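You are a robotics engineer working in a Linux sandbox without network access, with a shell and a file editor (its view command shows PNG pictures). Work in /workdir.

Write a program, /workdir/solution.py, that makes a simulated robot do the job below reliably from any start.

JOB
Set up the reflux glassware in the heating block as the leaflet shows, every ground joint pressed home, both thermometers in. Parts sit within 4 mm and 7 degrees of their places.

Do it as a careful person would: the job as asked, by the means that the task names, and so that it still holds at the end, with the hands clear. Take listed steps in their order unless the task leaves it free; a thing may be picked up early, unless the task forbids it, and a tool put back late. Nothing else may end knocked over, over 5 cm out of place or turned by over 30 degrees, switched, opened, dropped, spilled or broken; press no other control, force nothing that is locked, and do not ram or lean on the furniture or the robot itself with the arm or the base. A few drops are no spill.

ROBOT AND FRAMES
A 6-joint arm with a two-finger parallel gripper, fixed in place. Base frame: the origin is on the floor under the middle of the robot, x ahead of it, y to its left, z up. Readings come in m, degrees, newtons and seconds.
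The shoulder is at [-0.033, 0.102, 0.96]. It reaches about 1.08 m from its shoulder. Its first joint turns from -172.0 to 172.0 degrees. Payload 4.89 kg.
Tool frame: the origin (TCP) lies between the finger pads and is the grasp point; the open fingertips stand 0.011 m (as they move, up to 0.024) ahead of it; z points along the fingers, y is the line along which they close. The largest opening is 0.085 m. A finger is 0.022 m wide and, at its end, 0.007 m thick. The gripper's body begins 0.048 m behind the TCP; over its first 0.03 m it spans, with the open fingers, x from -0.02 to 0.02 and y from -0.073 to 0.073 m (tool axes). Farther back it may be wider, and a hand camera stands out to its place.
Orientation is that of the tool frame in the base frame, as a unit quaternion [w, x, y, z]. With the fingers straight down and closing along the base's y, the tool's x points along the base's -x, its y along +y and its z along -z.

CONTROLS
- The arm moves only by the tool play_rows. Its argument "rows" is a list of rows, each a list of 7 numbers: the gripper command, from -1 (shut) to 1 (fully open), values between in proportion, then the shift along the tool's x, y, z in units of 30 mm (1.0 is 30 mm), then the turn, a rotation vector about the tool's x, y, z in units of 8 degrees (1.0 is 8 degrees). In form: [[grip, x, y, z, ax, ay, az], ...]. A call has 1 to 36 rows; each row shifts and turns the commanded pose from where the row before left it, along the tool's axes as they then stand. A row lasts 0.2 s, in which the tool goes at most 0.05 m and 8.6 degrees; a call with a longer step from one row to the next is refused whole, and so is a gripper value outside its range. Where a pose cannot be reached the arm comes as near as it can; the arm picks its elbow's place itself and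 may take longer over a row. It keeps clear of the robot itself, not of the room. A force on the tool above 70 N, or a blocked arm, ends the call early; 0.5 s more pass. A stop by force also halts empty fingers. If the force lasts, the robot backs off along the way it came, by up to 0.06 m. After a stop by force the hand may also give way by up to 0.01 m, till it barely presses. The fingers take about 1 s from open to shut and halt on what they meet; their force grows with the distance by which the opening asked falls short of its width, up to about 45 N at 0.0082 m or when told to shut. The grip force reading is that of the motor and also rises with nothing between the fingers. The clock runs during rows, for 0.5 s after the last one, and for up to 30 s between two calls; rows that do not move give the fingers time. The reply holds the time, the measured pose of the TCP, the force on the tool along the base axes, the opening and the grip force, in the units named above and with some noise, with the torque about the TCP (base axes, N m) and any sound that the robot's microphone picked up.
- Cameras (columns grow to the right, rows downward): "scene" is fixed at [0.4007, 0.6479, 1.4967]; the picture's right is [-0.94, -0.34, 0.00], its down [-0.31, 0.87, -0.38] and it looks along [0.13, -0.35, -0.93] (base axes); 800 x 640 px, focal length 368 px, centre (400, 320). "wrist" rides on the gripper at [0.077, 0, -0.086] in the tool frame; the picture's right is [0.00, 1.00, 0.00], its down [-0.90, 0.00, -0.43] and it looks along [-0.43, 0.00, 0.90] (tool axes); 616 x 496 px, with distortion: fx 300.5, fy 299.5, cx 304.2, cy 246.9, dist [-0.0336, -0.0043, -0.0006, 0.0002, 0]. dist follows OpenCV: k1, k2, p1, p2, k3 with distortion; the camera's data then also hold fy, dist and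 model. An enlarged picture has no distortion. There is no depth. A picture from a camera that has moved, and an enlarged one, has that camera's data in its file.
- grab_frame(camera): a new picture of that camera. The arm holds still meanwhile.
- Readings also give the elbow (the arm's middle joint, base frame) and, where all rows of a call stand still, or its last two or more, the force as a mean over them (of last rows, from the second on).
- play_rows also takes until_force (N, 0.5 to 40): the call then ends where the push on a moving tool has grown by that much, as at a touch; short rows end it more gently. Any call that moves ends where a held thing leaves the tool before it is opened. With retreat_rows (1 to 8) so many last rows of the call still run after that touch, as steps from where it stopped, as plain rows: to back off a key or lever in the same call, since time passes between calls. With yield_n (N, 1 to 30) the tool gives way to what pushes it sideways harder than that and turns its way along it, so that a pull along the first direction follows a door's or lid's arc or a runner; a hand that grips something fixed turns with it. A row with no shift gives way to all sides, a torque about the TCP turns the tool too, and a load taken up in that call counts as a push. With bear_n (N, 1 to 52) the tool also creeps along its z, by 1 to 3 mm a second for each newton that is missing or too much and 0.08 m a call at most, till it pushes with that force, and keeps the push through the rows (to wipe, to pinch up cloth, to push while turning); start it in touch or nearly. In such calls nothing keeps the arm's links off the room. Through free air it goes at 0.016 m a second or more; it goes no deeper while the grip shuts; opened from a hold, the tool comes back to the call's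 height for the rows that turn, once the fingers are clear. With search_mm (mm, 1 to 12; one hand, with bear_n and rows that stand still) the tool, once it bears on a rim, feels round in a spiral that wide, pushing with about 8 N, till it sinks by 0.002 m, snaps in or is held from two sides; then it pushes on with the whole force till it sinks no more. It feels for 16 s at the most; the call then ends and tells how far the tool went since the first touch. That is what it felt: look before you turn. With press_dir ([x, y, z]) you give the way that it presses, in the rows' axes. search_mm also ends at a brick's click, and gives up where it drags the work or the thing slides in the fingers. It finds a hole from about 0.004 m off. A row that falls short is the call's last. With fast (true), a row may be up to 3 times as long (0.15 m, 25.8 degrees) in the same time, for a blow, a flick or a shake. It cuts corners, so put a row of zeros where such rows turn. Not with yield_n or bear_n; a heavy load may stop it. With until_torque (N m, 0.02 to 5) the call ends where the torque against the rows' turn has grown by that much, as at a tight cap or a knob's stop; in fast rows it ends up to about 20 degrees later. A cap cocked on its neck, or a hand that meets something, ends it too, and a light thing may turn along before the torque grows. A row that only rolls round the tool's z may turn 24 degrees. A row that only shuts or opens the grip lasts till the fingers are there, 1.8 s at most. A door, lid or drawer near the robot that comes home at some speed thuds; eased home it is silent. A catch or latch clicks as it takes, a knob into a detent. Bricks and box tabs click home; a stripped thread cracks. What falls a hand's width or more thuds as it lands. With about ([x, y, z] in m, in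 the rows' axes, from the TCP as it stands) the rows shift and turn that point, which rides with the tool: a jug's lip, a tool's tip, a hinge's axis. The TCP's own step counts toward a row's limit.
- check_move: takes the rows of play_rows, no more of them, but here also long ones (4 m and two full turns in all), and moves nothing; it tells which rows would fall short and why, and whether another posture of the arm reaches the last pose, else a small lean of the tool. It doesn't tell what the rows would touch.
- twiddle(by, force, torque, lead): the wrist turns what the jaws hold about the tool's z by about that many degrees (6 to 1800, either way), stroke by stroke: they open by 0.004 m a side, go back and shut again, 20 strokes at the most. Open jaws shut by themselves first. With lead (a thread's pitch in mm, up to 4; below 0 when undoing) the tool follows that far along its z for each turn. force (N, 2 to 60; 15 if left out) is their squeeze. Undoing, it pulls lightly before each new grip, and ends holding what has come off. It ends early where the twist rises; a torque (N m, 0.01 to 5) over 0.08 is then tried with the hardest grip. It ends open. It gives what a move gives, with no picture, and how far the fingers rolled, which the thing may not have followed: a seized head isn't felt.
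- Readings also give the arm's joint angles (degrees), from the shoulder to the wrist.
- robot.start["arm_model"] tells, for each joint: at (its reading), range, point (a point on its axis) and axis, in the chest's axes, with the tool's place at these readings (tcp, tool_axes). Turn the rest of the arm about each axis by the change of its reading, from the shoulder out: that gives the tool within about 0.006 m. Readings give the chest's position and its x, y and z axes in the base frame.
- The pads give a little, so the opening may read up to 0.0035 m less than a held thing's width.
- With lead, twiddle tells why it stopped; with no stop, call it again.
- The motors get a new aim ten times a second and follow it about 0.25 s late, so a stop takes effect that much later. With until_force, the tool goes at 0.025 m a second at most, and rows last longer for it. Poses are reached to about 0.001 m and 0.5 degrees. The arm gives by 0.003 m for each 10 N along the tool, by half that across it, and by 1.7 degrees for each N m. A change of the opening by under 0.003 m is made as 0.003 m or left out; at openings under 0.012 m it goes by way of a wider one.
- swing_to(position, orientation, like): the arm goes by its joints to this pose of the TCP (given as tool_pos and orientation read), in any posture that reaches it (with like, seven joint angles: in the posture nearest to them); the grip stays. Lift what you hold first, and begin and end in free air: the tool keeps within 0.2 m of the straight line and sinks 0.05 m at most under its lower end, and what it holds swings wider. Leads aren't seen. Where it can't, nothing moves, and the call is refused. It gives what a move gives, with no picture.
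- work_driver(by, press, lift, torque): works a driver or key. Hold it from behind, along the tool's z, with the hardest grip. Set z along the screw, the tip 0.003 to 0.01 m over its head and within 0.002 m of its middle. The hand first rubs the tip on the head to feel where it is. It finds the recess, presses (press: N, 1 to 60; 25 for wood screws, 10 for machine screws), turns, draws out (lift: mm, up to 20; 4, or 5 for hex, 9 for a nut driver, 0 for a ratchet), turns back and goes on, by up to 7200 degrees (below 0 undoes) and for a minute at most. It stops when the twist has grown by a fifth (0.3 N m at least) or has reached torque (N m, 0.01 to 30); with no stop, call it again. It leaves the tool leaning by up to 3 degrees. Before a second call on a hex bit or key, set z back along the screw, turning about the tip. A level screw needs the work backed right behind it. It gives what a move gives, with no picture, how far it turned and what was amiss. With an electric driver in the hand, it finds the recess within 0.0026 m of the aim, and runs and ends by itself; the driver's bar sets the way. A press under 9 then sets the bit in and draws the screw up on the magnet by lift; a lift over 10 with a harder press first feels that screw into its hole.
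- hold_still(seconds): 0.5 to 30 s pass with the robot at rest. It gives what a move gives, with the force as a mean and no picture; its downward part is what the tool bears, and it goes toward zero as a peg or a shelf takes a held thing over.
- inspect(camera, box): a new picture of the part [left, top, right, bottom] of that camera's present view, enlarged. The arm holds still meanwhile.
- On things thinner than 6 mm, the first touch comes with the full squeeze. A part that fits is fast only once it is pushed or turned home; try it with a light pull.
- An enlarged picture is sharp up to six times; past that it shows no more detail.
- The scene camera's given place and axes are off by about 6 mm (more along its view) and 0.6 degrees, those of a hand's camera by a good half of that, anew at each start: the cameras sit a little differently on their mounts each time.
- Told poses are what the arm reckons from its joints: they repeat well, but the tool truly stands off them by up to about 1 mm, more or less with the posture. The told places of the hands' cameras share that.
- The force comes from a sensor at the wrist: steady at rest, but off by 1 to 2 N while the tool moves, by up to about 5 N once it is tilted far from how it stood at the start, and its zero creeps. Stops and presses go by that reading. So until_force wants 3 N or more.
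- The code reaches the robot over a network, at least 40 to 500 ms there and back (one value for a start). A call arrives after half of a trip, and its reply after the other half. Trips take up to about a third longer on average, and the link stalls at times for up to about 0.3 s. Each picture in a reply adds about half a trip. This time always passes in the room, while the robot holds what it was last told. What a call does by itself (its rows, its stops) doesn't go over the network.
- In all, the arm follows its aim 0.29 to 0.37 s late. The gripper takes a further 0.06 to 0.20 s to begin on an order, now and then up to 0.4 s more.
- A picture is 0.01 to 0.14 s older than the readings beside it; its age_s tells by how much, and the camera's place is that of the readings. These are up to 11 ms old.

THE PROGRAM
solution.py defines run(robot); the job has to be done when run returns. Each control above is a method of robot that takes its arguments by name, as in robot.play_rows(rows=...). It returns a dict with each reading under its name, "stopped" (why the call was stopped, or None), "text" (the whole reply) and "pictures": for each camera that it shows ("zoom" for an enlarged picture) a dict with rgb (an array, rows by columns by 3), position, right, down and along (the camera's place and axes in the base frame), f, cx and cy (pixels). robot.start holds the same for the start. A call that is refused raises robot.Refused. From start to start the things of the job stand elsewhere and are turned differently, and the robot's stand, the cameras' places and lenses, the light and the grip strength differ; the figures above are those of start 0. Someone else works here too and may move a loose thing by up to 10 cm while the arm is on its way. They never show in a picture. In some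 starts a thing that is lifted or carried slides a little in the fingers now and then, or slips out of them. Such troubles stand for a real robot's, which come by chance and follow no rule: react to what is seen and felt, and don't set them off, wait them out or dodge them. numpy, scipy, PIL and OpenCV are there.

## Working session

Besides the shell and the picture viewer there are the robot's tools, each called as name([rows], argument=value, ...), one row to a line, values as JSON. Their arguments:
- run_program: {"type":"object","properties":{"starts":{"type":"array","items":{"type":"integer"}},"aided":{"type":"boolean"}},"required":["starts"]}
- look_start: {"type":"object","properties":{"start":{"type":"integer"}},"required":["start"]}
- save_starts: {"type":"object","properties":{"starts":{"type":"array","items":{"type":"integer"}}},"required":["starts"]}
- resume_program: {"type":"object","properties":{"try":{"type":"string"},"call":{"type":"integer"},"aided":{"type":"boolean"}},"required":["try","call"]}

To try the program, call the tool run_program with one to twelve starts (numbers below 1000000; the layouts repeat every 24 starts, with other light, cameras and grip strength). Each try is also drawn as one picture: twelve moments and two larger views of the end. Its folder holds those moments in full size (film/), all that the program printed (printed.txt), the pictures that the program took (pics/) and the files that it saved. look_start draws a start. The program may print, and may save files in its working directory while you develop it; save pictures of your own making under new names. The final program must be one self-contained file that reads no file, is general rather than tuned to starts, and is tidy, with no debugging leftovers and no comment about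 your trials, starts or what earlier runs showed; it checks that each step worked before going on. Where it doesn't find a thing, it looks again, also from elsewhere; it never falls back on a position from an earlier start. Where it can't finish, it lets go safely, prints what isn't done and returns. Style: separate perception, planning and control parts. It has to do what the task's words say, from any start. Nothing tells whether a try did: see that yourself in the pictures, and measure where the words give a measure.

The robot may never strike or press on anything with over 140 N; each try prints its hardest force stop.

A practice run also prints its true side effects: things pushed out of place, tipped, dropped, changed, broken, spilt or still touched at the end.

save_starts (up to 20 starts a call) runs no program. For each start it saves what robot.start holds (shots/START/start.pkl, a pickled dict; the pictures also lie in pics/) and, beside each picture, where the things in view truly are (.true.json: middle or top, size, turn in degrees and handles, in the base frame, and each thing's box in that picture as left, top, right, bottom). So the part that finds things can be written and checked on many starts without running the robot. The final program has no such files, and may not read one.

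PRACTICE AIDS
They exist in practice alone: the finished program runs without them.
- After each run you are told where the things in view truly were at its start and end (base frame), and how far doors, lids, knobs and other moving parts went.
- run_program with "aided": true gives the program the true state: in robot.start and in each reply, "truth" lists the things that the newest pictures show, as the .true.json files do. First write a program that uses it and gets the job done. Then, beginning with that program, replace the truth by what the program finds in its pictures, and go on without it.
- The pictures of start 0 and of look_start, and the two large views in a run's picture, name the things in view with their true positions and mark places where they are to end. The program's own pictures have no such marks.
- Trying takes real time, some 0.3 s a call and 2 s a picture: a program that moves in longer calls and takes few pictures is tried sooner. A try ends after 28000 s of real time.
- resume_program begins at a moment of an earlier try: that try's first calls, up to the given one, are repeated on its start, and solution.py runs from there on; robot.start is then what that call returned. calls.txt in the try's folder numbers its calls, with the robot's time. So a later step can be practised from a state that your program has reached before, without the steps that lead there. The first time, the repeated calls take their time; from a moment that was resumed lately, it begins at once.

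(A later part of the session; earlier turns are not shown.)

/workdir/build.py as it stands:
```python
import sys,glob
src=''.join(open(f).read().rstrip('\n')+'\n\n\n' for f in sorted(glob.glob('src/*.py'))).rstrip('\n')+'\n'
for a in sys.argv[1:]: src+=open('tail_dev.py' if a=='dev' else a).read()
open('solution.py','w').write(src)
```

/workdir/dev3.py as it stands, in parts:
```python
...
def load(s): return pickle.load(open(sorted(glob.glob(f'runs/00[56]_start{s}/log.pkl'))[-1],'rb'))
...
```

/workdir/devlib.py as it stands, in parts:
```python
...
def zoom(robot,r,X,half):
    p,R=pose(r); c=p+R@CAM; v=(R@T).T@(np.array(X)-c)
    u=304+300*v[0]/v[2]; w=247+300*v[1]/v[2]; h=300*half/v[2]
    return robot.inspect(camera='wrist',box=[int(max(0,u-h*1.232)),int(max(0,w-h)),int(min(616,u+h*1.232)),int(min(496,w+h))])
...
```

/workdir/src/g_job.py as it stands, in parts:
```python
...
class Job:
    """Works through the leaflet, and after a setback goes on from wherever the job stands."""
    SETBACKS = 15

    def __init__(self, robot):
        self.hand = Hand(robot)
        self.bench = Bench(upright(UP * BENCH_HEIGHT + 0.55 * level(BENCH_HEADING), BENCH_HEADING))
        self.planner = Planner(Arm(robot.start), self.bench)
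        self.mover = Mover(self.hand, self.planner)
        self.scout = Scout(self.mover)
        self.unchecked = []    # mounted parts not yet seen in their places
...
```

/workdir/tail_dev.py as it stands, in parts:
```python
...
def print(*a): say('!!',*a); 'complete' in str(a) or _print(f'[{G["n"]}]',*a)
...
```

run_program(starts=[101,107,110,111])

```text
start 101: the program ran to its end; ended at 847 s after 314 calls; force stops 0; side effects: none; picture: runs/036_start101/film.png
truly, at the start (base frame, m): heating block middle [0.632, 0.429, 0.759], turned 38.0 degrees; reaction vial middle [0.577, 0.293, 0.78], turned 29.0 degrees; stem thermometer middle [0.899, 0.207, 0.831], turned -39.0 degrees; dial thermometer middle [0.745, 0.332, 0.757], turned 137.0 degrees; two-necked head middle [0.687, 0.25, 0.749], turned -157.0 degrees; thermometer adapter middle [0.491, 0.405, 0.751], turned -93.0 degrees; air condenser middle [0.533, 0.65, 0.811], turned -67.0 degrees; drying tube middle [0.736, 0.389, 0.75], turned -148.0 degrees; glassware stand middle [0.555, 0.599, 0.757], turned -67.0 degrees
truly, at the end (base frame, m): heating block middle [0.632, 0.429, 0.759], turned 38.0 degrees; reaction vial middle [0.633, 0.429, 0.788], turned -81.0 degrees; stem thermometer middle [0.635, 0.431, 0.862], turned -3.0 degrees; dial thermometer middle [0.594, 0.398, 0.785], turned 81.0 degrees; two-necked head middle [0.651, 0.443, 0.849], turned 36.0 degrees; thermometer adapter middle [0.635, 0.431, 0.885], turned 126.0 degrees; air condenser middle [0.67, 0.457, 0.927], turned -11.0 degrees; drying tube middle [0.672, 0.458, 1.004], turned -122.0 degrees
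[314] snaps 4 END mounted 7 clock 846 cpu 155 rss 500

start 107: the program ran to its end; ended at 665 s after 295 calls; force stops 0; side effects: none; picture: runs/036_start107/film.png
truly, at the start (base frame, m): heating block middle [0.553, 0.439, 0.759], turned 115.0 degrees; reaction vial middle [0.598, 0.736, 0.78], turned -98.0 degrees; stem thermometer middle [0.95, 0.29, 0.831], turned -43.0 degrees; dial thermometer middle [0.724, 0.347, 0.757], turned -162.0 degrees; two-necked head middle [0.587, 0.327, 0.749], turned -31.0 degrees; thermometer adapter middle [0.813, 0.411, 0.751], turned -12.0 degrees; air condenser middle [0.454, 0.689, 0.811], turned -61.0 degrees; drying tube middle [0.678, 0.48, 0.75], turned 3.0 degrees
truly, at the end (base frame, m): heating block middle [0.553, 0.439, 0.759], turned 115.0 degrees; reaction vial middle [0.553, 0.44, 0.788], turned -112.0 degrees; stem thermometer middle [0.554, 0.442, 0.862], turned 71.0 degrees; dial thermometer middle [0.573, 0.394, 0.785], turned 179.0 degrees; two-necked head middle [0.545, 0.461, 0.849], turned 115.0 degrees; thermometer adapter middle [0.553, 0.443, 0.885], turned 177.0 degrees; air condenser middle [0.536, 0.482, 0.927], turned 54.0 degrees; drying tube middle [0.536, 0.484, 1.004], turned -154.0 degrees
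[295] snaps 4 END mounted 7 clock 665 cpu 140 rss 498

start 110: the program ran to its end; ended at 738 s after 337 calls; force stops 0; side effects: none; picture: runs/036_start110/film.png
truly, at the start (base frame, m): heating block middle [0.605, 0.417, 0.759], turned -15.0 degrees; reaction vial middle [0.705, 0.296, 0.78], turned 113.0 degrees; stem thermometer middle [0.843, 0.322, 0.831], turned -46.0 degrees; dial thermometer middle [0.825, 0.197, 0.757], turned 110.0 degrees; two-necked head middle [0.833, 0.506, 0.749], turned 170.0 degrees; thermometer adapter middle [0.582, 0.548, 0.751], turned 29.0 degrees; air condenser middle [0.449, 0.675, 0.811], turned -15.0 degrees; drying tube middle [0.459, 0.506, 0.75], turned 154.0 degrees
truly, at the end (base frame, m): heating block middle [0.605, 0.417, 0.759], turned -15.0 degrees; reaction vial middle [0.606, 0.417, 0.788], turned 154.0 degrees; stem thermometer middle [0.609, 0.417, 0.862], turned -67.0 degrees; dial thermometer middle [0.559, 0.429, 0.785], turned 82.0 degrees; two-necked head middle [0.629, 0.412, 0.849], turned -15.0 degrees; thermometer adapter middle [0.61, 0.417, 0.885], turned -35.0 degrees; air condenser middle [0.653, 0.406, 0.927], turned -30.0 degrees; drying tube middle [0.656, 0.406, 1.003], turned 105.0 degrees
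[337] snaps 4 END mounted 7 clock 738 cpu 154 rss 495

start 111: the program ran to its end; ended at 754 s after 327 calls; force stops 0; side effects: none; picture: runs/036_start111/film.png
truly, at the start (base frame, m): heating block middle [0.695, 0.513, 0.759], turned 170.0 degrees; reaction vial middle [0.621, 0.428, 0.78], turned -142.0 degrees; stem thermometer middle [0.779, 0.261, 0.831], turned -60.0 degrees; dial thermometer middle [0.847, 0.204, 0.75], turned 170.0 degrees; two-necked head middle [0.622, 0.596, 0.749], turned 37.0 degrees; thermometer adapter middle [0.529, 0.56, 0.751], turned 148.0 degrees; air condenser middle [0.432, 0.734, 0.811], turned -22.0 degrees; drying tube middle [0.406, 0.566, 0.75], turned 117.0 degrees
truly, at the end (base frame, m): heating block middle [0.695, 0.513, 0.759], turned 170.0 degrees; reaction vial middle [0.694, 0.513, 0.788], turned 69.0 degrees; stem thermometer middle [0.692, 0.514, 0.862], turned 112.0 degrees; dial thermometer middle [0.744, 0.505, 0.785], turned 89.0 degrees; two-necked head middle [0.671, 0.517, 0.849], turned 172.0 degrees; thermometer adapter middle [0.69, 0.514, 0.885], turned -178.0 degrees; air condenser middle [0.647, 0.52, 0.927], turned 151.0 degrees; drying tube middle [0.644, 0.521, 1.003], turned -100.0 degrees
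[327] snaps 4 END mounted 7 clock 754 cpu 173 rss 499
```

```bash
cd /workdir && cp -r src src_036 && python build.py && tail -5 solution.py
```

```text
def run(robot):
    job = Job(robot)
    done = job.work()
    job.withdraw()
    print('The reflux set-up is complete.' if done else 'Not done: ' + '; '.join(job.undone()) + '.')
```

run_program(starts=[17,18,19,20])

```text
start 17: the program ran to its end; ended at 681 s after 287 calls; force stops 0; side effects: none; picture: runs/037_start17/film.png
truly, at the start (base frame, m): heating block middle [0.596, 0.444, 0.759], turned 9.0 degrees; reaction vial middle [0.574, 0.718, 0.78], turned -43.0 degrees; stem thermometer middle [0.855, 0.311, 0.831], turned -32.0 degrees; dial thermometer middle [0.685, 0.279, 0.75], turned 127.0 degrees; two-necked head middle [0.628, 0.597, 0.749], turned -141.0 degrees; thermometer adapter middle [0.357, 0.615, 0.751], turned 81.0 degrees; air condenser middle [0.41, 0.751, 0.811], turned -47.0 degrees; drying tube middle [0.41, 0.655, 0.75], turned -63.0 degrees
truly, at the end (base frame, m): heating block middle [0.596, 0.444, 0.759], turned 9.0 degrees; reaction vial middle [0.597, 0.444, 0.788], turned 65.0 degrees; stem thermometer middle [0.601, 0.444, 0.862], turned -21.0 degrees; dial thermometer middle [0.55, 0.436, 0.785], turned 98.0 degrees; two-necked head middle [0.621, 0.447, 0.849], turned 11.0 degrees; thermometer adapter middle [0.601, 0.444, 0.885], turned 110.0 degrees; air condenser middle [0.645, 0.451, 0.927], turned 114.0 degrees; drying tube middle [0.648, 0.451, 1.003], turned 179.0 degrees
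The reflux set-up is complete.

start 18: the program ran to its end; ended at 655 s after 288 calls; force stops 0; side effects: none; picture: runs/037_start18/film.png
truly, at the start (base frame, m): heating block middle [0.675, 0.586, 0.759], turned 131.0 degrees; reaction vial middle [0.588, 0.698, 0.78], turned 113.0 degrees; stem thermometer middle [0.799, 0.34, 0.831], turned -69.0 degrees; dial thermometer middle [0.598, 0.358, 0.75], turned -6.0 degrees; two-necked head middle [0.703, 0.277, 0.749], turned -43.0 degrees; thermometer adapter middle [0.303, 0.574, 0.751], turned 42.0 degrees; air condenser middle [0.423, 0.723, 0.811], turned -33.0 degrees; drying tube middle [0.302, 0.72, 0.75], turned 132.0 degrees
truly, at the end (base frame, m): heating block middle [0.675, 0.586, 0.759], turned 131.0 degrees; reaction vial middle [0.675, 0.587, 0.788], turned -10.0 degrees; stem thermometer middle [0.673, 0.588, 0.862], turned -139.0 degrees; dial thermometer middle [0.707, 0.551, 0.785], turned -140.0 degrees; two-necked head middle [0.66, 0.604, 0.849], turned 131.0 degrees; thermometer adapter middle [0.673, 0.589, 0.885], turned -139.0 degrees; air condenser middle [0.645, 0.622, 0.927], turned -172.0 degrees; drying tube middle [0.643, 0.623, 1.004], turned -139.0 degrees
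The reflux set-up is complete.

start 19: the program ran to its end; ended at 776 s after 292 calls; force stops 0; side effects: none; picture: runs/037_start19/film.png
truly, at the start (base frame, m): heating block middle [0.706, 0.528, 0.759], turned -90.0 degrees; reaction vial middle [0.58, 0.577, 0.78], turned 152.0 degrees; stem thermometer middle [0.894, 0.357, 0.831], turned -60.0 degrees; dial thermometer middle [0.743, 0.291, 0.757], turned -167.0 degrees; two-necked head middle [0.502, 0.414, 0.749], turned 39.0 degrees; thermometer adapter middle [0.541, 0.709, 0.751], turned -89.0 degrees; air condenser middle [0.407, 0.575, 0.811], turned -40.0 degrees; drying tube middle [0.576, 0.469, 0.75], turned 20.0 degrees
truly, at the end (base frame, m): heating block middle [0.706, 0.528, 0.759], turned -90.0 degrees; reaction vial middle [0.707, 0.527, 0.788], turned -101.0 degrees; stem thermometer middle [0.707, 0.524, 0.862], turned -142.0 degrees; dial thermometer middle [0.706, 0.577, 0.785], turned -171.0 degrees; two-necked head middle [0.706, 0.503, 0.849], turned -93.0 degrees; thermometer adapter middle [0.707, 0.523, 0.885], turned -148.0 degrees; air condenser middle [0.705, 0.479, 0.927], turned -136.0 degrees; drying tube middle [0.705, 0.476, 1.003], turned -180.0 degrees
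The reflux set-up is complete.

start 20: the program ran to its end; ended at 8069 s after 2734 calls; force stops 0; side effects: none; picture: runs/037_start20/film.png
truly, at the start (base frame, m): heating block middle [0.617, 0.649, 0.759], turned 70.0 degrees; reaction vial middle [0.517, 0.444, 0.78], turned 110.0 degrees; stem thermometer middle [0.798, 0.383, 0.831], turned -48.0 degrees; dial thermometer middle [0.818, 0.434, 0.767], turned -107.0 degrees; two-necked head middle [0.629, 0.373, 0.749], turned -180.0 degrees; thermometer adapter middle [0.499, 0.866, 0.751], turned 51.0 degrees; air condenser middle [0.404, 0.841, 0.811], turned -50.0 degrees; drying tube middle [0.368, 0.738, 0.75], turned -154.0 degrees
truly, at the end (base frame, m): heating block middle [0.617, 0.649, 0.759], turned 70.0 degrees; reaction vial middle [0.618, 0.649, 0.788], turned 98.0 degrees; stem thermometer middle [0.798, 0.383, 0.831], turned -48.0 degrees; dial thermometer middle [0.818, 0.434, 0.767], turned -107.0 degrees; two-necked head middle [0.629, 0.373, 0.749], turned -180.0 degrees; thermometer adapter middle [0.499, 0.866, 0.751], turned 51.0 degrees; air condenser middle [0.404, 0.841, 0.811], turned -50.0 degrees; drying tube middle [0.368, 0.738, 0.75], turned -154.0 degrees
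Setback with the dial thermometer: it was not found.
Setback with the dial thermometer: it was not found.
Setback with the dial thermometer: it was not found.
Setback with the dial thermometer: it was not found.
Setback with the dial thermometer: it was not found.
Setback with the dial thermometer: it was not found.
Setback with the dial thermometer: it was not found.
Setback with the dial thermometer: it was not found.
Setback with the dial thermometer: it was not found.
Setback with the dial thermometer: it was not found.
Setback with the dial thermometer: it was not found.
Setback with the dial thermometer: it was not found.
Setback with the dial thermometer: it was not found.
Setback with the dial thermometer: it was not found.
Setback with the dial thermometer: it was not found.
Not done: the dial thermometer is not mounted; the two-necked head is not mounted; the thermometer adapter is not mounted; the stem thermometer is not mounted; the air condenser is not mounted; the drying tube is not mounted.
```

run_program(starts=[21,22,23,16])

```text
start 21: the program ran to its end; ended at 741 s after 311 calls; force stops 0; side effects: none; picture: runs/038_start21/film.png
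truly, at the start (base frame, m): heating block middle [0.461, 0.586, 0.759], turned 145.0 degrees; reaction vial middle [0.35, 0.848, 0.78], turned -3.0 degrees; stem thermometer middle [0.765, 0.408, 0.831], turned -62.0 degrees; dial thermometer middle [0.659, 0.453, 0.75], turned -140.0 degrees; two-necked head middle [0.684, 0.542, 0.749], turned -139.0 degrees; thermometer adapter middle [0.559, 0.529, 0.751], turned -117.0 degrees; air condenser middle [0.452, 0.822, 0.811], turned -51.0 degrees; drying tube middle [0.28, 0.713, 0.75], turned 138.0 degrees
truly, at the end (base frame, m): heating block middle [0.461, 0.586, 0.759], turned 145.0 degrees; reaction vial middle [0.46, 0.586, 0.788], turned 124.0 degrees; stem thermometer middle [0.459, 0.588, 0.862], turned 82.0 degrees; dial thermometer middle [0.502, 0.559, 0.785], turned -153.0 degrees; two-necked head middle [0.442, 0.599, 0.849], turned 145.0 degrees; thermometer adapter middle [0.458, 0.588, 0.885], turned -127.0 degrees; air condenser middle [0.423, 0.613, 0.927], turned -167.0 degrees; drying tube middle [0.422, 0.614, 1.004], turned -128.0 degrees
The reflux set-up is complete.

start 22: the program ran to its end; ended at 1726 s after 640 calls; force stops 0; side effects: none; picture: runs/038_start22/film.png
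truly, at the start (base frame, m): heating block middle [0.734, 0.435, 0.759], turned -126.0 degrees; reaction vial middle [0.617, 0.354, 0.78], turned -61.0 degrees; stem thermometer middle [0.873, 0.213, 0.831], turned -46.0 degrees; dial thermometer middle [0.649, 0.264, 0.757], turned 95.0 degrees; two-necked head middle [0.802, 0.167, 0.749], turned 46.0 degrees; thermometer adapter middle [0.51, 0.55, 0.751], turned 110.0 degrees; air condenser middle [0.554, 0.582, 0.811], turned -24.0 degrees; drying tube middle [0.583, 0.518, 0.75], turned -38.0 degrees; glassware stand middle [0.604, 0.559, 0.757], turned -24.0 degrees
truly, at the end (base frame, m): heating block middle [0.734, 0.435, 0.759], turned -126.0 degrees; reaction vial middle [0.733, 0.434, 0.788], turned -122.0 degrees; stem thermometer middle [0.733, 0.432, 0.862], turned -176.0 degrees; dial thermometer middle [0.76, 0.473, 0.785], turned 142.0 degrees; two-necked head middle [0.72, 0.416, 0.849], turned -125.0 degrees; thermometer adapter middle [0.732, 0.432, 0.885], turned 115.0 degrees; air condenser middle [0.707, 0.397, 0.927], turned -149.0 degrees; drying tube middle [0.583, 0.518, 0.75], turned -38.0 degrees
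Setback with the air condenser: it was not found.
Setback with the drying tube: it cannot be gripped as it lies.
Setback with the drying tube: it cannot be gripped as it lies.
Setback with the drying tube: it cannot be gripped as it lies.
Setback with the drying tube: it cannot be gripped as it lies.
Setback with the drying tube: it cannot be gripped as it lies.
Setback with the drying tube: it cannot be gripped as it lies.
Setback with the drying tube: it cannot be gripped as it lies.
Setback with the drying tube: it cannot be gripped as it lies.
Setback with the drying tube: it cannot be gripped as it lies.
Setback with the drying tube: it cannot be gripped as it lies.
Setback with the drying tube: it cannot be gripped as it lies.
Setback with the drying tube: it cannot be gripped as it lies.
Setback with the drying tube: it cannot be gripped as it lies.
Setback with the drying tube: it cannot be gripped as it lies.
Not done: the drying tube is not mounted.

start 23: the program ran to its end; ended at 726 s after 292 calls; force stops 0; side effects: none; picture: runs/038_start23/film.png
truly, at the start (base frame, m): heating block middle [0.541, 0.31, 0.759], turned -72.0 degrees; reaction vial middle [0.33, 0.695, 0.78], turned -167.0 degrees; stem thermometer middle [0.89, 0.263, 0.831], turned -30.0 degrees; dial thermometer middle [0.713, 0.219, 0.75], turned -93.0 degrees; two-necked head middle [0.8, 0.364, 0.749], turned -98.0 degrees; thermometer adapter middle [0.671, 0.433, 0.751], turned -98.0 degrees; air condenser middle [0.472, 0.689, 0.811], turned -28.0 degrees; drying tube middle [0.563, 0.443, 0.75], turned -103.0 degrees
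truly, at the end (base frame, m): heating block middle [0.541, 0.31, 0.759], turned -72.0 degrees; reaction vial middle [0.54, 0.31, 0.788], turned -24.0 degrees; stem thermometer middle [0.541, 0.308, 0.862], turned -92.0 degrees; dial thermometer middle [0.525, 0.355, 0.785], turned -10.0 degrees; two-necked head middle [0.548, 0.288, 0.849], turned -71.0 degrees; thermometer adapter middle [0.541, 0.307, 0.885], turned 77.0 degrees; air condenser middle [0.555, 0.266, 0.927], turned -87.0 degrees; drying tube middle [0.555, 0.264, 1.004], turned 78.0 degrees
The reflux set-up is complete.

start 16: the program ran to its end; ended at 724 s after 279 calls; force stops 0; side effects: none; picture: runs/038_start16/film.png
truly, at the start (base frame, m): heating block middle [0.603, 0.435, 0.759], turned 129.0 degrees; reaction vial middle [0.467, 0.506, 0.78], turned -102.0 degrees; stem thermometer middle [0.797, 0.314, 0.831], turned -37.0 degrees; dial thermometer middle [0.933, 0.428, 0.75], turned -48.0 degrees; two-necked head middle [0.661, 0.624, 0.749], turned 66.0 degrees; thermometer adapter middle [0.549, 0.739, 0.751], turned 140.0 degrees; air condenser middle [0.417, 0.738, 0.811], turned -44.0 degrees; drying tube middle [0.507, 0.599, 0.75], turned -27.0 degrees; glassware stand middle [0.781, 0.328, 0.765], turned -37.0 degrees
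truly, at the end (base frame, m): heating block middle [0.603, 0.435, 0.759], turned 129.0 degrees; reaction vial middle [0.603, 0.436, 0.788], turned 162.0 degrees; stem thermometer middle [0.601, 0.438, 0.862], turned 86.0 degrees; dial thermometer middle [0.634, 0.396, 0.785], turned -150.0 degrees; two-necked head middle [0.588, 0.454, 0.849], turned 129.0 degrees; thermometer adapter middle [0.6, 0.439, 0.885], turned -130.0 degrees; air condenser middle [0.572, 0.473, 0.927], turned 85.0 degrees; drying tube middle [0.57, 0.475, 1.003], turned -125.0 degrees
The reflux set-up is complete.
```

save_starts(starts=[20,22,44,46])

```text
shots/20: start.pkl, pics/000_scene.true.json, pics/000_wrist.true.json
shots/22: start.pkl, pics/000_scene.true.json, pics/000_wrist.true.json
shots/44: start.pkl, pics/000_scene.true.json, pics/000_wrist.true.json
shots/46: start.pkl, pics/000_scene.true.json, pics/000_wrist.true.json
```

```bash
cd /workdir && cat > e17.py <<'E'
import glob,json,sys,cv2,numpy as np
def near(run,point,n,maxd=0.33,skip=0):
    out=[]
    for f in sorted(glob.glob(f'runs/{run}/pics/*zoom.json')):
        c=json.load(open(f)); c=c.get('camera',c)
        v=np.array([c['right'],c['down'],c['along']])@(np.array(point)-c['position'])
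        u=np.array([c['cx'],c['cy']])+c['f']*v[:2]/v[2]
        if 0<v[2]<maxd and 120<u[0]<500 and 100<u[1]<400: out.append(f)
    return [cv2.putText(cv2.resize(cv2.imread(f[:-4]+'png'),(500,403)),f.split('/')[-1][:4],(5,20),0,0.6,(0,255,255),2) for f in out[skip:skip+n]]
if __name__=='__main__':
    a=near('037_start20',[0.818,0.434,0.767],3); b=near('038_start22',[0.583,0.518,0.75],3)
    cv2.imwrite('v_20.png',np.vstack([np.hstack(a),np.hstack(b)]))
E
python e17.py
```

```text
(no output)
```

View /workdir/v_20.png

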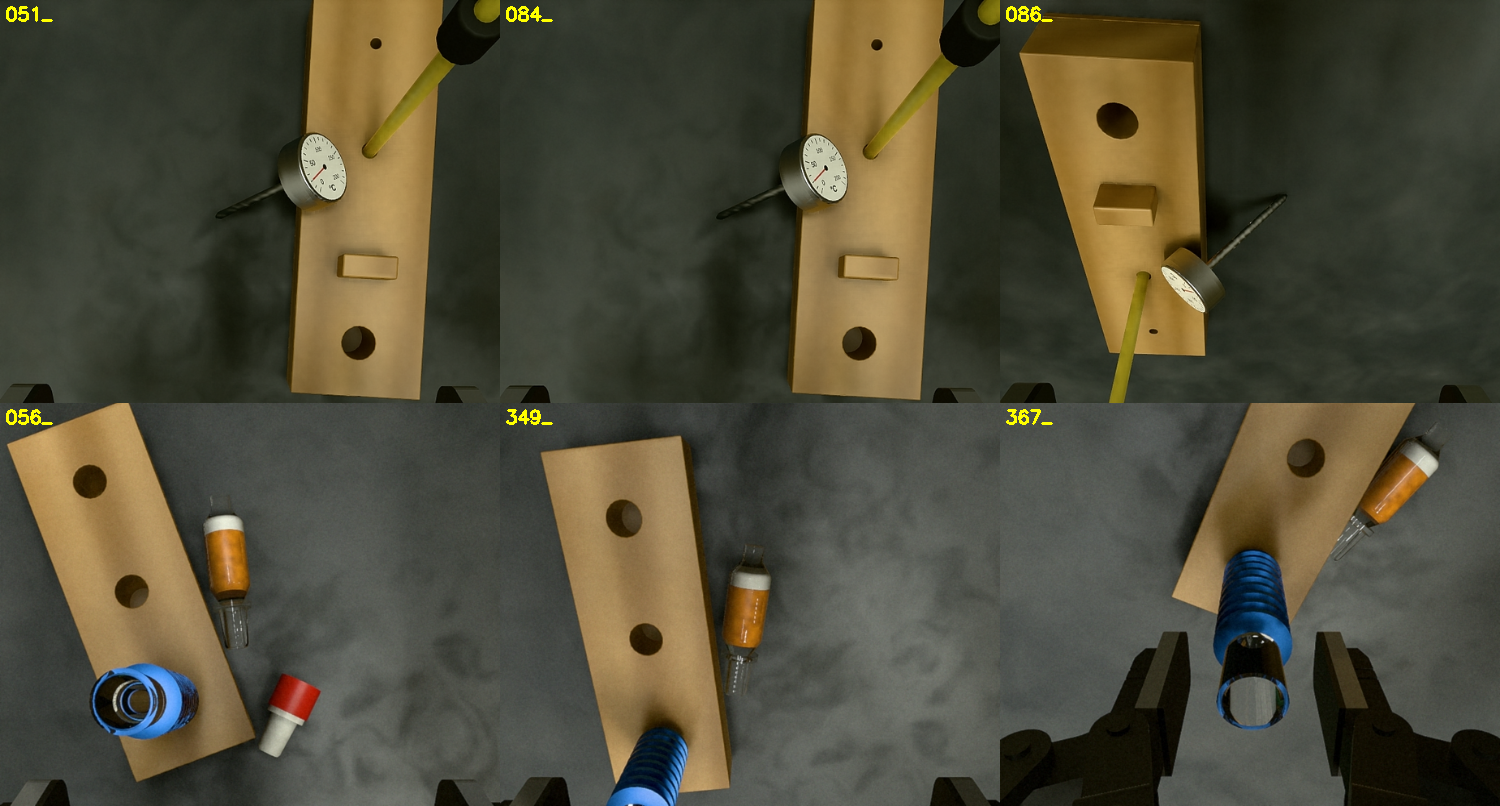

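```bash
cd /workdir && python - <<'E'
import json
for s in (20,44,22,46):
    T={}
    for c in('scene','wrist'):
        j=json.load(open(f'shots/{s}/pics/000_{c}.true.json'))
        for t in (j if isinstance(j,list) else j.get('things',j)): T[t['name'],round(t.get('centre',t.get('middle'))[2],2)]=t
    for k,t in T.items():
        if k[0] in('dial thermometer' if s in(20,44) else 'drying tube','glassware stand'): print(s,{a:b for a,b in t.items() if a not in('box',)})
E
cat mc.py; cat e8.py | head -30
```

```text
20 {'name': 'dial thermometer', 'centre': [0.818, 0.434, 0.767], 'size': [0.032, 0.032, 0.074], 'yaw': -107.0, 'tilt': 44, 'foot_top_z': [0.728, 0.806]}
44 {'name': 'dial thermometer', 'centre': [0.818, 0.434, 0.767], 'size': [0.032, 0.032, 0.074], 'yaw': -107.0, 'tilt': 44, 'foot_top_z': [0.728, 0.806]}
22 {'name': 'drying tube', 'centre': [0.583, 0.518, 0.75], 'size': [0.021, 0.021, 0.078], 'yaw': -38.0, 'tilt': 90, 'foot_top_z': [0.74, 0.761]}
22 {'name': 'glassware stand', 'centre': [0.604, 0.559, 0.757], 'size': [0.17, 0.06, 0.034], 'yaw': -24.0, 'tilt': 0, 'foot_top_z': [0.74, 0.774]}
46 {'name': 'drying tube', 'centre': [0.583, 0.518, 0.75], 'size': [0.021, 0.021, 0.078], 'yaw': -38.0, 'tilt': 90, 'foot_top_z': [0.74, 0.761]}
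46 {'name': 'glassware stand', 'centre': [0.604, 0.559, 0.757], 'size': [0.17, 0.06, 0.034], 'yaw': -24.0, 'tilt': 0, 'foot_top_z': [0.74, 0.774]}
import os; os.environ['OMP_NUM_THREADS']='1'; os.environ['OPENBLAS_NUM_THREADS']='1'
exec(open('rp.py').read())
LAY=pickle.load(open('layouts.pkl','rb'))
arm=Arm(pickle.load(open('shots/3/start.pkl','rb')))
def layout(seed):
    r=np.random.default_rng(seed); U=r.uniform
    th0,fr=LAY[int(r.integers(12))]; th0={k:Pose(*v) for k,v in th0.items()}
    fr=Pose(*fr).shifted([U(-.02,.02),U(-.02,.02),0]); B=Bench(fr)
    def box(name):
        (l,h)=FURNITURE[name][0]; return np.array([(x,y,15,2) for x in np.linspace(l[0],h[0],12) for y in np.linspace(l[1],h[1],6)])*MM
    B.things['leaflet']=fr@upright([U(.48,.55),U(-.06,.17),0],(-90+U(-19,14))*DEG)
    for name,xs,ys,yaw in (('low rack',(.18,.33),(.18,.35),(55,125)),('high rack',(.13,.33),(-.23,-.13),(50,130)),('block',(.09,.31),(-.22,.17),(0,360))):
        for _ in range(500):
            p=fr@upright([U(*xs),U(*ys),0],(U(*yaw)+180*r.integers(2)*0)*DEG)
            if B.gap(placed(box(name),p))>0.008: break
        B.things[name]=p
    for name,(rack,h) in RACKS.items():
        v=th0[rack].to_local(th0[name].p); v[0]*=r.choice([-1,1])
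        B.things[name]=upright(B.things[rack].to_world([v[0],v[1],h]))
    for name in ('vial','dial','head','adapter','tube'):
        rests=[x for x in PARTS[name].rests if x[0]<180][:1 if name=='vial' else 2]
        while True:
            p=resting(name,rests[r.integers(len(rests))],U(0,6.28)).shifted(fr.to_world([U(.05,.38),U(-.33,.43),0]))
            if B.gap(placed(part_balls(name),p))>0.003: break
        B.things[name]=p
    return B
def trial(seed):
    B=layout(seed); P=Planner(arm,B); notes=[]
    for name in PARTS:
        pose=B.things[name]
        cost,grasp=P.grasp_to_mount(name,pose) or (np.inf,None)
        det=P.relaying(name,pose,min(cost-2,6)) if cost>4.5 else None
        if det:
            B.things[name]=det[1]; cost,grasp=P.grasp_to_mount(name,det[1]); notes.append(f'relay {name}')
        if grasp is None: notes.append(f'FAIL {name} grasps {len(P.grasps(name,pose,True))} gap {B.gap(placed(part_balls(name),pose),(name,))/MM:.0f}')
        elif cost>6: notes.append(f'dear {name} {cost:.1f}')
        del B.things[name]
        h=P.mounting(name,grasp.part,grasp.width+10*MM)[1] if grasp else 0.0
        if grasp:
            seat=B.seat(name,h); balls=np.vstack([hand_balls(grasp.width+2*MM),placed(part_balls(name),grasp.part)])
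            if P.route(grasp.tool.shifted(lift_off(name,pose)),seat.shifted(UP*(PARTS[name].depth*MM+HOVER))@grasp.part.inverse(),balls) is None: notes.append(f'NOROUTE {name}')
        B.put_in(name,B.seat(name,h))
        if PARTS[name].ground and P.pressing(name) is None: notes.append(f'NOPRESS {name}')
        if name=='head':
            if abs(B.askew())>2.5*DEG and P.turning('head',B.askew()) is None: notes.append('NOTURN')
            B.place_stack(Pose(B.things['block'].R,B.things['vial'].p))
    return notes
if __name__=='__main__':
    for seed in range(int(sys.argv[1]),int(sys.argv[2])): print(seed,trial(seed),flush=True)
import sys,re
k=int(sys.argv[1]); sys.argv=sys.argv[:1]
__name__='x'
exec(open('mc.py').read())
for l in [l for l in open('mcA.txt') if 'FAIL' in l][k::2]: s=int(l.split()[0]); print(s,trial(s),flush=True)
```

```bash
cd /workdir && sed -i 's/^    SETBACKS = 15/    SETBACKS = 15/' src/g_job.py && cat > short.py <<'E'

Job.SETBACKS = 2
E
python build.py dev short.py
```

```text
(no output)
```

run_program(starts=[44,22], aided=true)

```text
start 44: the program ran to its end; ended at 524 s after 203 calls; force stops 0; side effects: none; picture: runs/040_start44/film.png
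truly, at the start (base frame, m): heating block middle [0.617, 0.649, 0.759], turned 70.0 degrees; reaction vial middle [0.517, 0.444, 0.78], turned 110.0 degrees; stem thermometer middle [0.798, 0.383, 0.831], turned -48.0 degrees; dial thermometer middle [0.818, 0.434, 0.767], turned -107.0 degrees; two-necked head middle [0.629, 0.373, 0.749], turned -180.0 degrees; thermometer adapter middle [0.499, 0.866, 0.751], turned 51.0 degrees; air condenser middle [0.404, 0.841, 0.811], turned -50.0 degrees; drying tube middle [0.368, 0.738, 0.75], turned -154.0 degrees
truly, at the end (base frame, m): heating block middle [0.617, 0.649, 0.759], turned 70.0 degrees; reaction vial middle [0.618, 0.649, 0.788], turned -37.0 degrees; stem thermometer middle [0.798, 0.383, 0.831], turned -48.0 degrees; dial thermometer middle [0.818, 0.434, 0.767], turned -107.0 degrees; two-necked head middle [0.629, 0.373, 0.749], turned -180.0 degrees; thermometer adapter middle [0.499, 0.866, 0.751], turned 51.0 degrees; air condenser middle [0.404, 0.841, 0.811], turned -50.0 degrees; drying tube middle [0.368, 0.738, 0.75], turned -154.0 degrees
[109] Setback with the dial thermometer: it was not found.
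[201] Setback with the dial thermometer: it was not found.
[203] Not done: the dial thermometer is not mounted; the two-necked head is not mounted; the thermometer adapter is not mounted; the stem thermometer is not mounted; the air condenser is not mounted; the drying tube is not mounted.
[203] snaps 0 END mounted 1 clock 524 cpu 127 rss 479

start 22: the program ran to its end; ended at 880 s after 355 calls; force stops 0; side effects: none; picture: runs/040_start22/film.png
truly, at the start (base frame, m): heating block middle [0.734, 0.435, 0.759], turned -126.0 degrees; reaction vial middle [0.617, 0.354, 0.78], turned -61.0 degrees; stem thermometer middle [0.873, 0.213, 0.831], turned -46.0 degrees; dial thermometer middle [0.649, 0.264, 0.757], turned 95.0 degrees; two-necked head middle [0.802, 0.167, 0.749], turned 46.0 degrees; thermometer adapter middle [0.51, 0.55, 0.751], turned 110.0 degrees; air condenser middle [0.554, 0.582, 0.811], turned -24.0 degrees; drying tube middle [0.583, 0.518, 0.75], turned -38.0 degrees; glassware stand middle [0.604, 0.559, 0.757], turned -24.0 degrees
truly, at the end (base frame, m): heating block middle [0.734, 0.435, 0.759], turned -126.0 degrees; reaction vial middle [0.734, 0.434, 0.788], turned -131.0 degrees; stem thermometer middle [0.733, 0.432, 0.862], turned 156.0 degrees; dial thermometer middle [0.76, 0.474, 0.785], turned 142.0 degrees; two-necked head middle [0.721, 0.415, 0.849], turned -127.0 degrees; thermometer adapter middle [0.733, 0.431, 0.885], turned 114.0 degrees; air condenser middle [0.708, 0.396, 0.927], turned -151.0 degrees; drying tube middle [0.583, 0.518, 0.75], turned -38.0 degrees
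[267] Setback with the air condenser: it was not found.
[353] Setback with the drying tube: it cannot be gripped as it lies.
[355] Not done: the drying tube is not mounted.
[355] snaps 3 END mounted 6 clock 879 cpu 165 rss 480
```

```bash
cd /workdir && wc -l src/*.py && cat src/a_head.py src/b_shapes.py
```

```text
    88 src/a_head.py
   237 src/b_shapes.py
   206 src/c_vision.py
   364 src/d_find.py
   517 src/e_plan.py
   107 src/f_control.py
   614 src/g_job.py
  2133 total
"""Sets up the reflux glassware in the heating block, in the order of the leaflet.

The file has five parts: the shapes of the things, perception, planning, control and the job.
Lengths are in metres and angles in radians unless a name or a comment says otherwise.
"""
from contextlib import contextmanager
from dataclasses import dataclass, field
from functools import lru_cache
from itertools import combinations, product

import cv2
import numpy as np
from scipy.spatial import cKDTree
from scipy.spatial.transform import Rotation

MM = 0.001
DEG = np.pi / 180
UP = np.array([0.0, 0.0, 1.0])


def unit(v):
    v = np.asarray(v, float)
    return v / np.maximum(np.linalg.norm(v, axis=-1, keepdims=True), 1e-12)


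def turn(vector):
    """Rotation matrix of a rotation vector."""
    return cv2.Rodrigues(np.asarray(vector, float))[0]


def turn_vector(matrix):
    return Rotation.from_matrix(matrix).as_rotvec()


def level(heading):
    """Horizontal unit vector."""
    return np.array([np.cos(heading), np.sin(heading), 0.0])


def heading_of(v):
    return float(np.arctan2(v[1], v[0]))


def wrap(angle):
    return (angle + np.pi) % (2 * np.pi) - np.pi


def angle_between(a, b):
    return float(np.arccos(np.clip(unit(a) @ unit(b), -1, 1)))


@dataclass(frozen=True)
class Pose:
    """A rigid frame: axes R (columns) and origin p."""
    R: np.ndarray
    p: np.ndarray

    def __matmul__(self, other):
        return Pose(self.R @ other.R, self.R @ other.p + self.p)

    def inverse(self):
        return Pose(self.R.T, -self.R.T @ self.p)

    def to_world(self, points):
        return np.asarray(points) @ self.R.T + self.p

    def to_local(self, points):
        return (np.asarray(points) - self.p) @ self.R

    def shifted(self, by):
        return Pose(self.R, self.p + by)

    def turned(self, vector, about):
        Q = turn(vector)
        return Pose(Q @ self.R, Q @ (self.p - about) + about)

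    @property
    def axis(self):
        return self.R[:, 2]


IDENTITY = Pose(np.eye(3), np.zeros(3))


def upright(position, heading=0.0):
    return Pose(turn(UP * heading), np.asarray(position, float))


# ======================================================================================
# Shapes. A part's origin is the middle of its lower end and z is its axis. Tables are in mm.
# ======================================================================================

class Shape:
    """Edges and outline of a thing, as the cameras see them."""

    def __init__(self):
        self.cones = []      # (start, end, start radius, end radius): give the outline
        self.rings = []      # (middle, radius): circular edges round z
        self.lines = []      # (start, end): straight edges
        self.drums = []      # (x, low z, high z, radius): hide what lies behind them
        self.boxes = []      # (low corner, high corner): hide what lies behind them
        self._samples = {}

    def lathe(self, profile, edges=(), x=0.0):
        """A turned body with (z, radius) profile; circular edges at the steps and as listed."""
        profile = np.array(profile, float) * MM
        for (z0, r0), (z1, r1) in zip(profile, profile[1:]):
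            if z1 > z0:
                self.cones.append((np.array([x * MM, 0, z0]), np.array([x * MM, 0, z1]), r0, r1))
                self.drums.append((x * MM, z0, z1, min(r0, r1)))
        for z, r in edges:
            self.ring((x, 0, z), r)
        return self

    def tube(self, path, radius):
        path = np.array(path, float) * MM
        self.cones += [(a, b, radius * MM, radius * MM) for a, b in zip(path, path[1:])]
        return self

    def ring(self, middle, radius):
        self.rings.append((np.array(middle, float) * MM, radius * MM))
        return self

    def outline(self, corners):
        corners = np.array(corners, float) * MM
        self.lines += list(zip(corners, corners[1:]))
        return self

    def slab(self, length, width, height):
        x, y = length / 2, width / 2
        self.boxes.append((np.array([-x, -y, 0]) * MM, np.array([x, y, height]) * MM))
        return self.outline([(x, y, height), (-x, y, height), (-x, -y, height),
                             (x, -y, height), (x, y, height)])

    def _sampled(self, step):
        """Points on the fixed edges with their tangents, and points on the cones' axes."""
        if step not in self._samples:
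            def spread(length):
                n = max(1, round(length / step))
                return ((np.arange(n) + 0.5) / n)[:, None]
            fixed, spine = [np.zeros((0, 6))], [np.zeros((0, 8))]
            for a, b in self.lines:
                t = spread(np.linalg.norm(b - a))
                fixed.append(np.c_[a + t * (b - a), unit(b - a) + 0 * t])
            for middle, r in self.rings:
                w = 2 * np.pi * spread(max(2 * np.pi * r, 10 * step))
                fixed.append(np.c_[middle + r * np.c_[np.cos(w), np.sin(w), 0 * w],
                                   -np.sin(w), np.cos(w), 0 * w])
            for a, b, r0, r1 in self.cones:
                length = np.linalg.norm(b - a)
                t = spread(length)
                spine.append(np.c_[a + t * (b - a), unit(b - a) + 0 * t, r0 + t * (r1 - r0),
                                   (r1 - r0) / length + 0 * t])
            self._samples[step] = np.vstack(fixed), np.vstack(spine)
        return self._samples[step]

    def contour(self, eye, step):
        """Edge points and tangents that can be seen from the eye, all in the shape's frame."""
        fixed, spine = self._sampled(step)
        points, tangents = [fixed[:, :3]], [fixed[:, 3:]]
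        if len(spine):
            middle, axis, r, slope = spine[:, :3], spine[:, 3:6], spine[:, 6:7], spine[:, 7:]
            sight = eye - middle
            ahead = (sight * axis).sum(1, keepdims=True)
            across = sight - ahead * axis
            cos = (r + slope * ahead) / np.maximum(np.linalg.norm(across, axis=1, keepdims=True), 1e-9)
            seen = np.abs(cos[:, 0]) < 0.9
            toward = unit(across)
            side = np.cross(axis, toward) * np.sqrt(np.maximum(1 - cos ** 2, 0))
            for radial in (cos * toward + side, cos * toward - side):
                points.append((middle + r * radial)[seen])
                tangents.append((axis + slope * radial)[seen])
        points, tangents = np.vstack(points), np.vstack(tangents)
        seen = ~self.hides(points, eye)
        return points[seen], tangents[seen]

    def hides(self, points, eye, skin=0.3 * MM):
        """Which points the shape's own body hides from the eye."""
        ray = eye - points
        ray = np.where(np.abs(ray) < 1e-9, 1e-9, ray)
        hidden = np.zeros(len(points), bool)
        if self.drums:
            x, z0, z1, r = np.array(self.drums).T[:, :, None]
            px, py = points[:, 0] - x, points[:, 1]
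            a = ray[:, 0] ** 2 + ray[:, 1] ** 2
            b = (px * ray[:, 0] + py * ray[:, 1]) / a
            root = b * b - (px * px + py * py - (r - skin) ** 2) / a
            half = np.sqrt(np.maximum(root, 0))
            ta, tb = (z0 + skin - points[:, 2]) / ray[:, 2], (z1 - skin - points[:, 2]) / ray[:, 2]
            enter = np.maximum(np.maximum(-b - half, np.minimum(ta, tb)), 0)
            leave = np.minimum(np.minimum(-b + half, np.maximum(ta, tb)), 1)
            hidden |= (enter < leave).any(0)
        for low, high in self.boxes:
            ta, tb = (low + skin - points) / ray, (high - skin - points) / ray
            hidden |= np.maximum(np.minimum(ta, tb).max(1), 0) < np.minimum(np.maximum(ta, tb).min(1), 1)
        return hidden


class Group:
    """Things that move as one. Each hides the others; what lies below the floor is hidden too."""

    def __init__(self, members, floor=-np.inf):
        self.members = [(SHAPES[name], pose) for name, pose in members]
        self.floor = floor

    def contour(self, eye, step):
        found = []
        for shape, pose in self.members:
            points, tangents = shape.contour(pose.to_local(eye), step)
            points, tangents = pose.to_world(points), tangents @ pose.R.T
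            seen = points[:, 2] > self.floor
            for other, place in self.members:
                if other is not shape:
                    seen &= ~other.hides(place.to_local(points), place.to_local(eye))
            found.append(np.c_[points, tangents][seen])
        return np.hsplit(np.vstack(found), 2)


CONE = [(1, 6.2), (20, 7.25)]          # the inner half of a ground joint
COLLAR = [(20, 9.8), (23, 9.8)]
COLLAR_EDGES = [(0, 5.4), (20, 9.8), (23, 9.8)]


def socket(top):
    return [(top - 22.5, 8.6), (top, 9.65)]


def socket_edges(top):
    return [(top, 9.65), (top, 7.5), (top - 22.5, 8.6)]


SHAPES = {
    'vial': Shape().lathe([(1, 14), (50, 14), (50, 8.6), (58, 8.6), (80, 9.65)], [(0.4, 13.65), (80, 9.7), (80, 7.45)]),
    'dial': Shape().lathe([(0, 0.6), (0.6, 0.88), (1.2, 1.16), (1.8, 1.44), (2.4, 1.72), (3, 2), (62, 2),
                           (62, 16), (73, 16), (74, 15)], [(62, 16), (74, 15)]),
    'head': Shape().lathe(CONE + COLLAR + [(23, 6.5), (48, 6.5), (54, 8.6)] + socket(76.5),
                          COLLAR_EDGES + socket_edges(76.5))
                   .lathe([(50, 5), (60, 5)] + socket(82.5), socket_edges(82.5), x=42)
                   .tube([(7, 0, 34.5), (35, 0, 41), (39.5, 0, 44), (42, 0, 50)], 5),
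    'adapter': Shape().lathe(CONE + COLLAR + [(23, 11), (40, 11)],
                             [(0, 5.4), (20, 9.8), (23, 11), (40, 11)]),
    'stem': Shape().lathe([(0, 3), (132, 3), (132, 6.9), (144, 6.9), (144, 3), (175, 3)],
                          [(131.8, 6.9), (144.1, 6.9), (175.2, 2.8)]),
    'condenser': Shape().lathe(CONE + COLLAR + [(23, 6), (29.2, 6), (29.2, 13), (87.7, 13), (87.7, 6), (92.5, 6)]
                               + socket(115),
                               COLLAR_EDGES + [(29.2, 13), (87.7, 13)] + socket_edges(115)),
    'tube': Shape().lathe(CONE + COLLAR + [(23, 5.85), (31, 10.4), (64.5, 10.4), (71, 4.8), (78.3, 4.8)],
                          COLLAR_EDGES + [(28.2, 8.85), (58.3, 10.3), (75, 4.6), (78.3, 4.7)]),
    'block': Shape().slab(130.3, 85.3, 38).ring((0, 0, 38), 14.3).ring((-48, 0, 38), 2.7)
                    .ring((44, 20, 38), 8.8).ring((44, -20, 38), 8.8),
    'block top': Shape().slab(130.3, 85.3, 38),
    'low rack': Shape().slab(170, 60, 34),
    'high rack': Shape().slab(190, 60, 50),
    'leaflet': Shape().outline([(-210, -66, 90), (-210, -96, 0), (210, -96, 0), (210, -66, 90)]),
}


@dataclass(frozen=True)
class Part:
    """What handling needs to know of a part, in mm."""
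    title: str
    bulk: tuple        # cylinders (x, low z, high z, radius) that enclose it
    holds: tuple       # (x, low z, high z, width) of the stretches to grip it by; the first to mount it
    floor: float       # the fingers stay above this z while it is mounted
    carrier: str       # what it is mounted in
    mouth: tuple       # where that thing's opening is, in that thing's frame
    depth: float       # how far it goes in
    ground: bool       # whether it has a ground joint, which has to be pressed home
    clear: float       # the share of its edges that a close view usually shows
    rests: tuple       # (tilt in degrees, turn about its axis in degrees, height of its origin) on the bench

    @property
    def length(self):
        return max(high for _, _, high, _ in self.bulk) * MM

    @property
    def top(self):
        return max(high for x, _, high, _ in self.bulk if x == 0) * MM

    @property
    def middle(self):
        return np.array([max(x for x, _, _, _ in self.bulk) * MM / 2, 0.0, self.length / 2])

    @property
    def grip(self):
        return np.array([0.0, 0.0, sum(self.holds[0][1:3]) * MM / 2])


PARTS = {
    'vial': Part('reaction vial', ((0, 0, 55, 14), (0, 55, 80, 9.7)), ((0, 24, 50, 28),), 35,
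                 'block', (0, 0, 38), 30, False, 0.7, ((0, 0, 0), (90, 90, 14), (180, 0, 80))),
    'dial': Part('dial thermometer', ((0, 0, 62, 2), (0, 62, 74, 16)),
                 ((0, 62, 74, 32), (0, 25, 45, 4), (0, 10, 30, 4)), 45,
                 'block', (-48, 0, 38), 30, False, 0.7, ((77, 90, 1.7), (91.6, 90, 17.8), (180, 0, 74))),
    'head': Part('two-necked head', ((0, 0, 20, 7.3), (0, 20, 23, 9.8), (0, 23, 54, 7), (0, 54, 76.5, 9.7),
                                     (42, 60, 82.5, 9.7), (42, 42, 60, 5), (12, 30, 41, 6), (22, 33, 43, 6),
                                     (32, 35, 46, 6)),
                 ((0, 56, 76, 19), (42, 62, 82, 19), (0, 4, 23, 19.6)), 50,
                 'vial', (0, 0, 80), 20, True, 0.4, ((90, 90, 9.5), (90, -90, 9.5))),
    'adapter': Part('thermometer adapter', ((0, 0, 20, 7.3), (0, 20, 40, 11)), ((0, 23, 40, 22), (0, -6, 16, 14)), 16,
                    'head', (0, 0, 76.5), 20, True, 0.65, ((90, 90, 11.1), (180, 0, 40))),
    'stem': Part('stem thermometer', ((0, 0, 175, 3), (0, 132, 144, 7)), ((0, 132, 144, 14),), 134,
                 'adapter', (0, 0, 40), 130.3, False, 0.75, ((88.3, 90, 3),)),
    'condenser': Part('air condenser', ((0, 0, 23, 7.3), (0, 20, 26, 9.8), (0, 26, 88, 13), (0, 88, 115, 9.7)),
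                      ((0, 60, 88, 26),), 56, 'head', (42, 0, 82.5), 20, True, 0.55, ((90, 90, 13), (180, 0, 115))),
    'tube': Part('drying tube', ((0, 0, 20, 7.3), (0, 20, 68, 10.5), (0, 68, 78.5, 4.8)),
                 ((0, 33, 63, 21), (0, -6, 16, 14)), 25, 'condenser', (0, 0, 115), 20, True, 0.45, ((90, 90, 10.5),)),
}
# Weights of a pixel's tint that sum to over 1 where it has that thing's colour.
COLOURS = {'adapter': (0, -5), 'tube': (3.5, 0), 'stem': (1.5, 3), 'condenser': (-5, 0), 'wood': (4, 0)}
RACKS = {'condenser': ('low rack', 13.7 * MM), 'stem': ('high rack', 3 * MM)}    # with the height of the part's origin

# Boxes (low corner, high corner) that enclose the furniture of the bench; the high rack has a peg.
FURNITURE = {
    'block': [((-65, -42.5, 0), (65, 42.5, 38))],
    'low rack': [((-85, -30, 0), (85, 30, 34))],
    'high rack': [((-95, -30, 0), (95, 30, 50)), ((-38, -16, 50), (38, 16, 76))],
    'unseen furniture': [((0, -600, 0), (800, 600, 190)), ((280, -600, 0), (800, 600, 270))],
    'unseen parts': [((0, -600, 0), (800, 600, 80))],
}
LEAFLET = np.array([210, 96, 265]) * MM      # half its width, half its depth and its height; a tent


BENCH_HEADING = 45 * DEG                     # the way in which the bench lies from the robot
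BENCH_HEIGHT, BENCH_WIDTH = 0.74, 1.2
```

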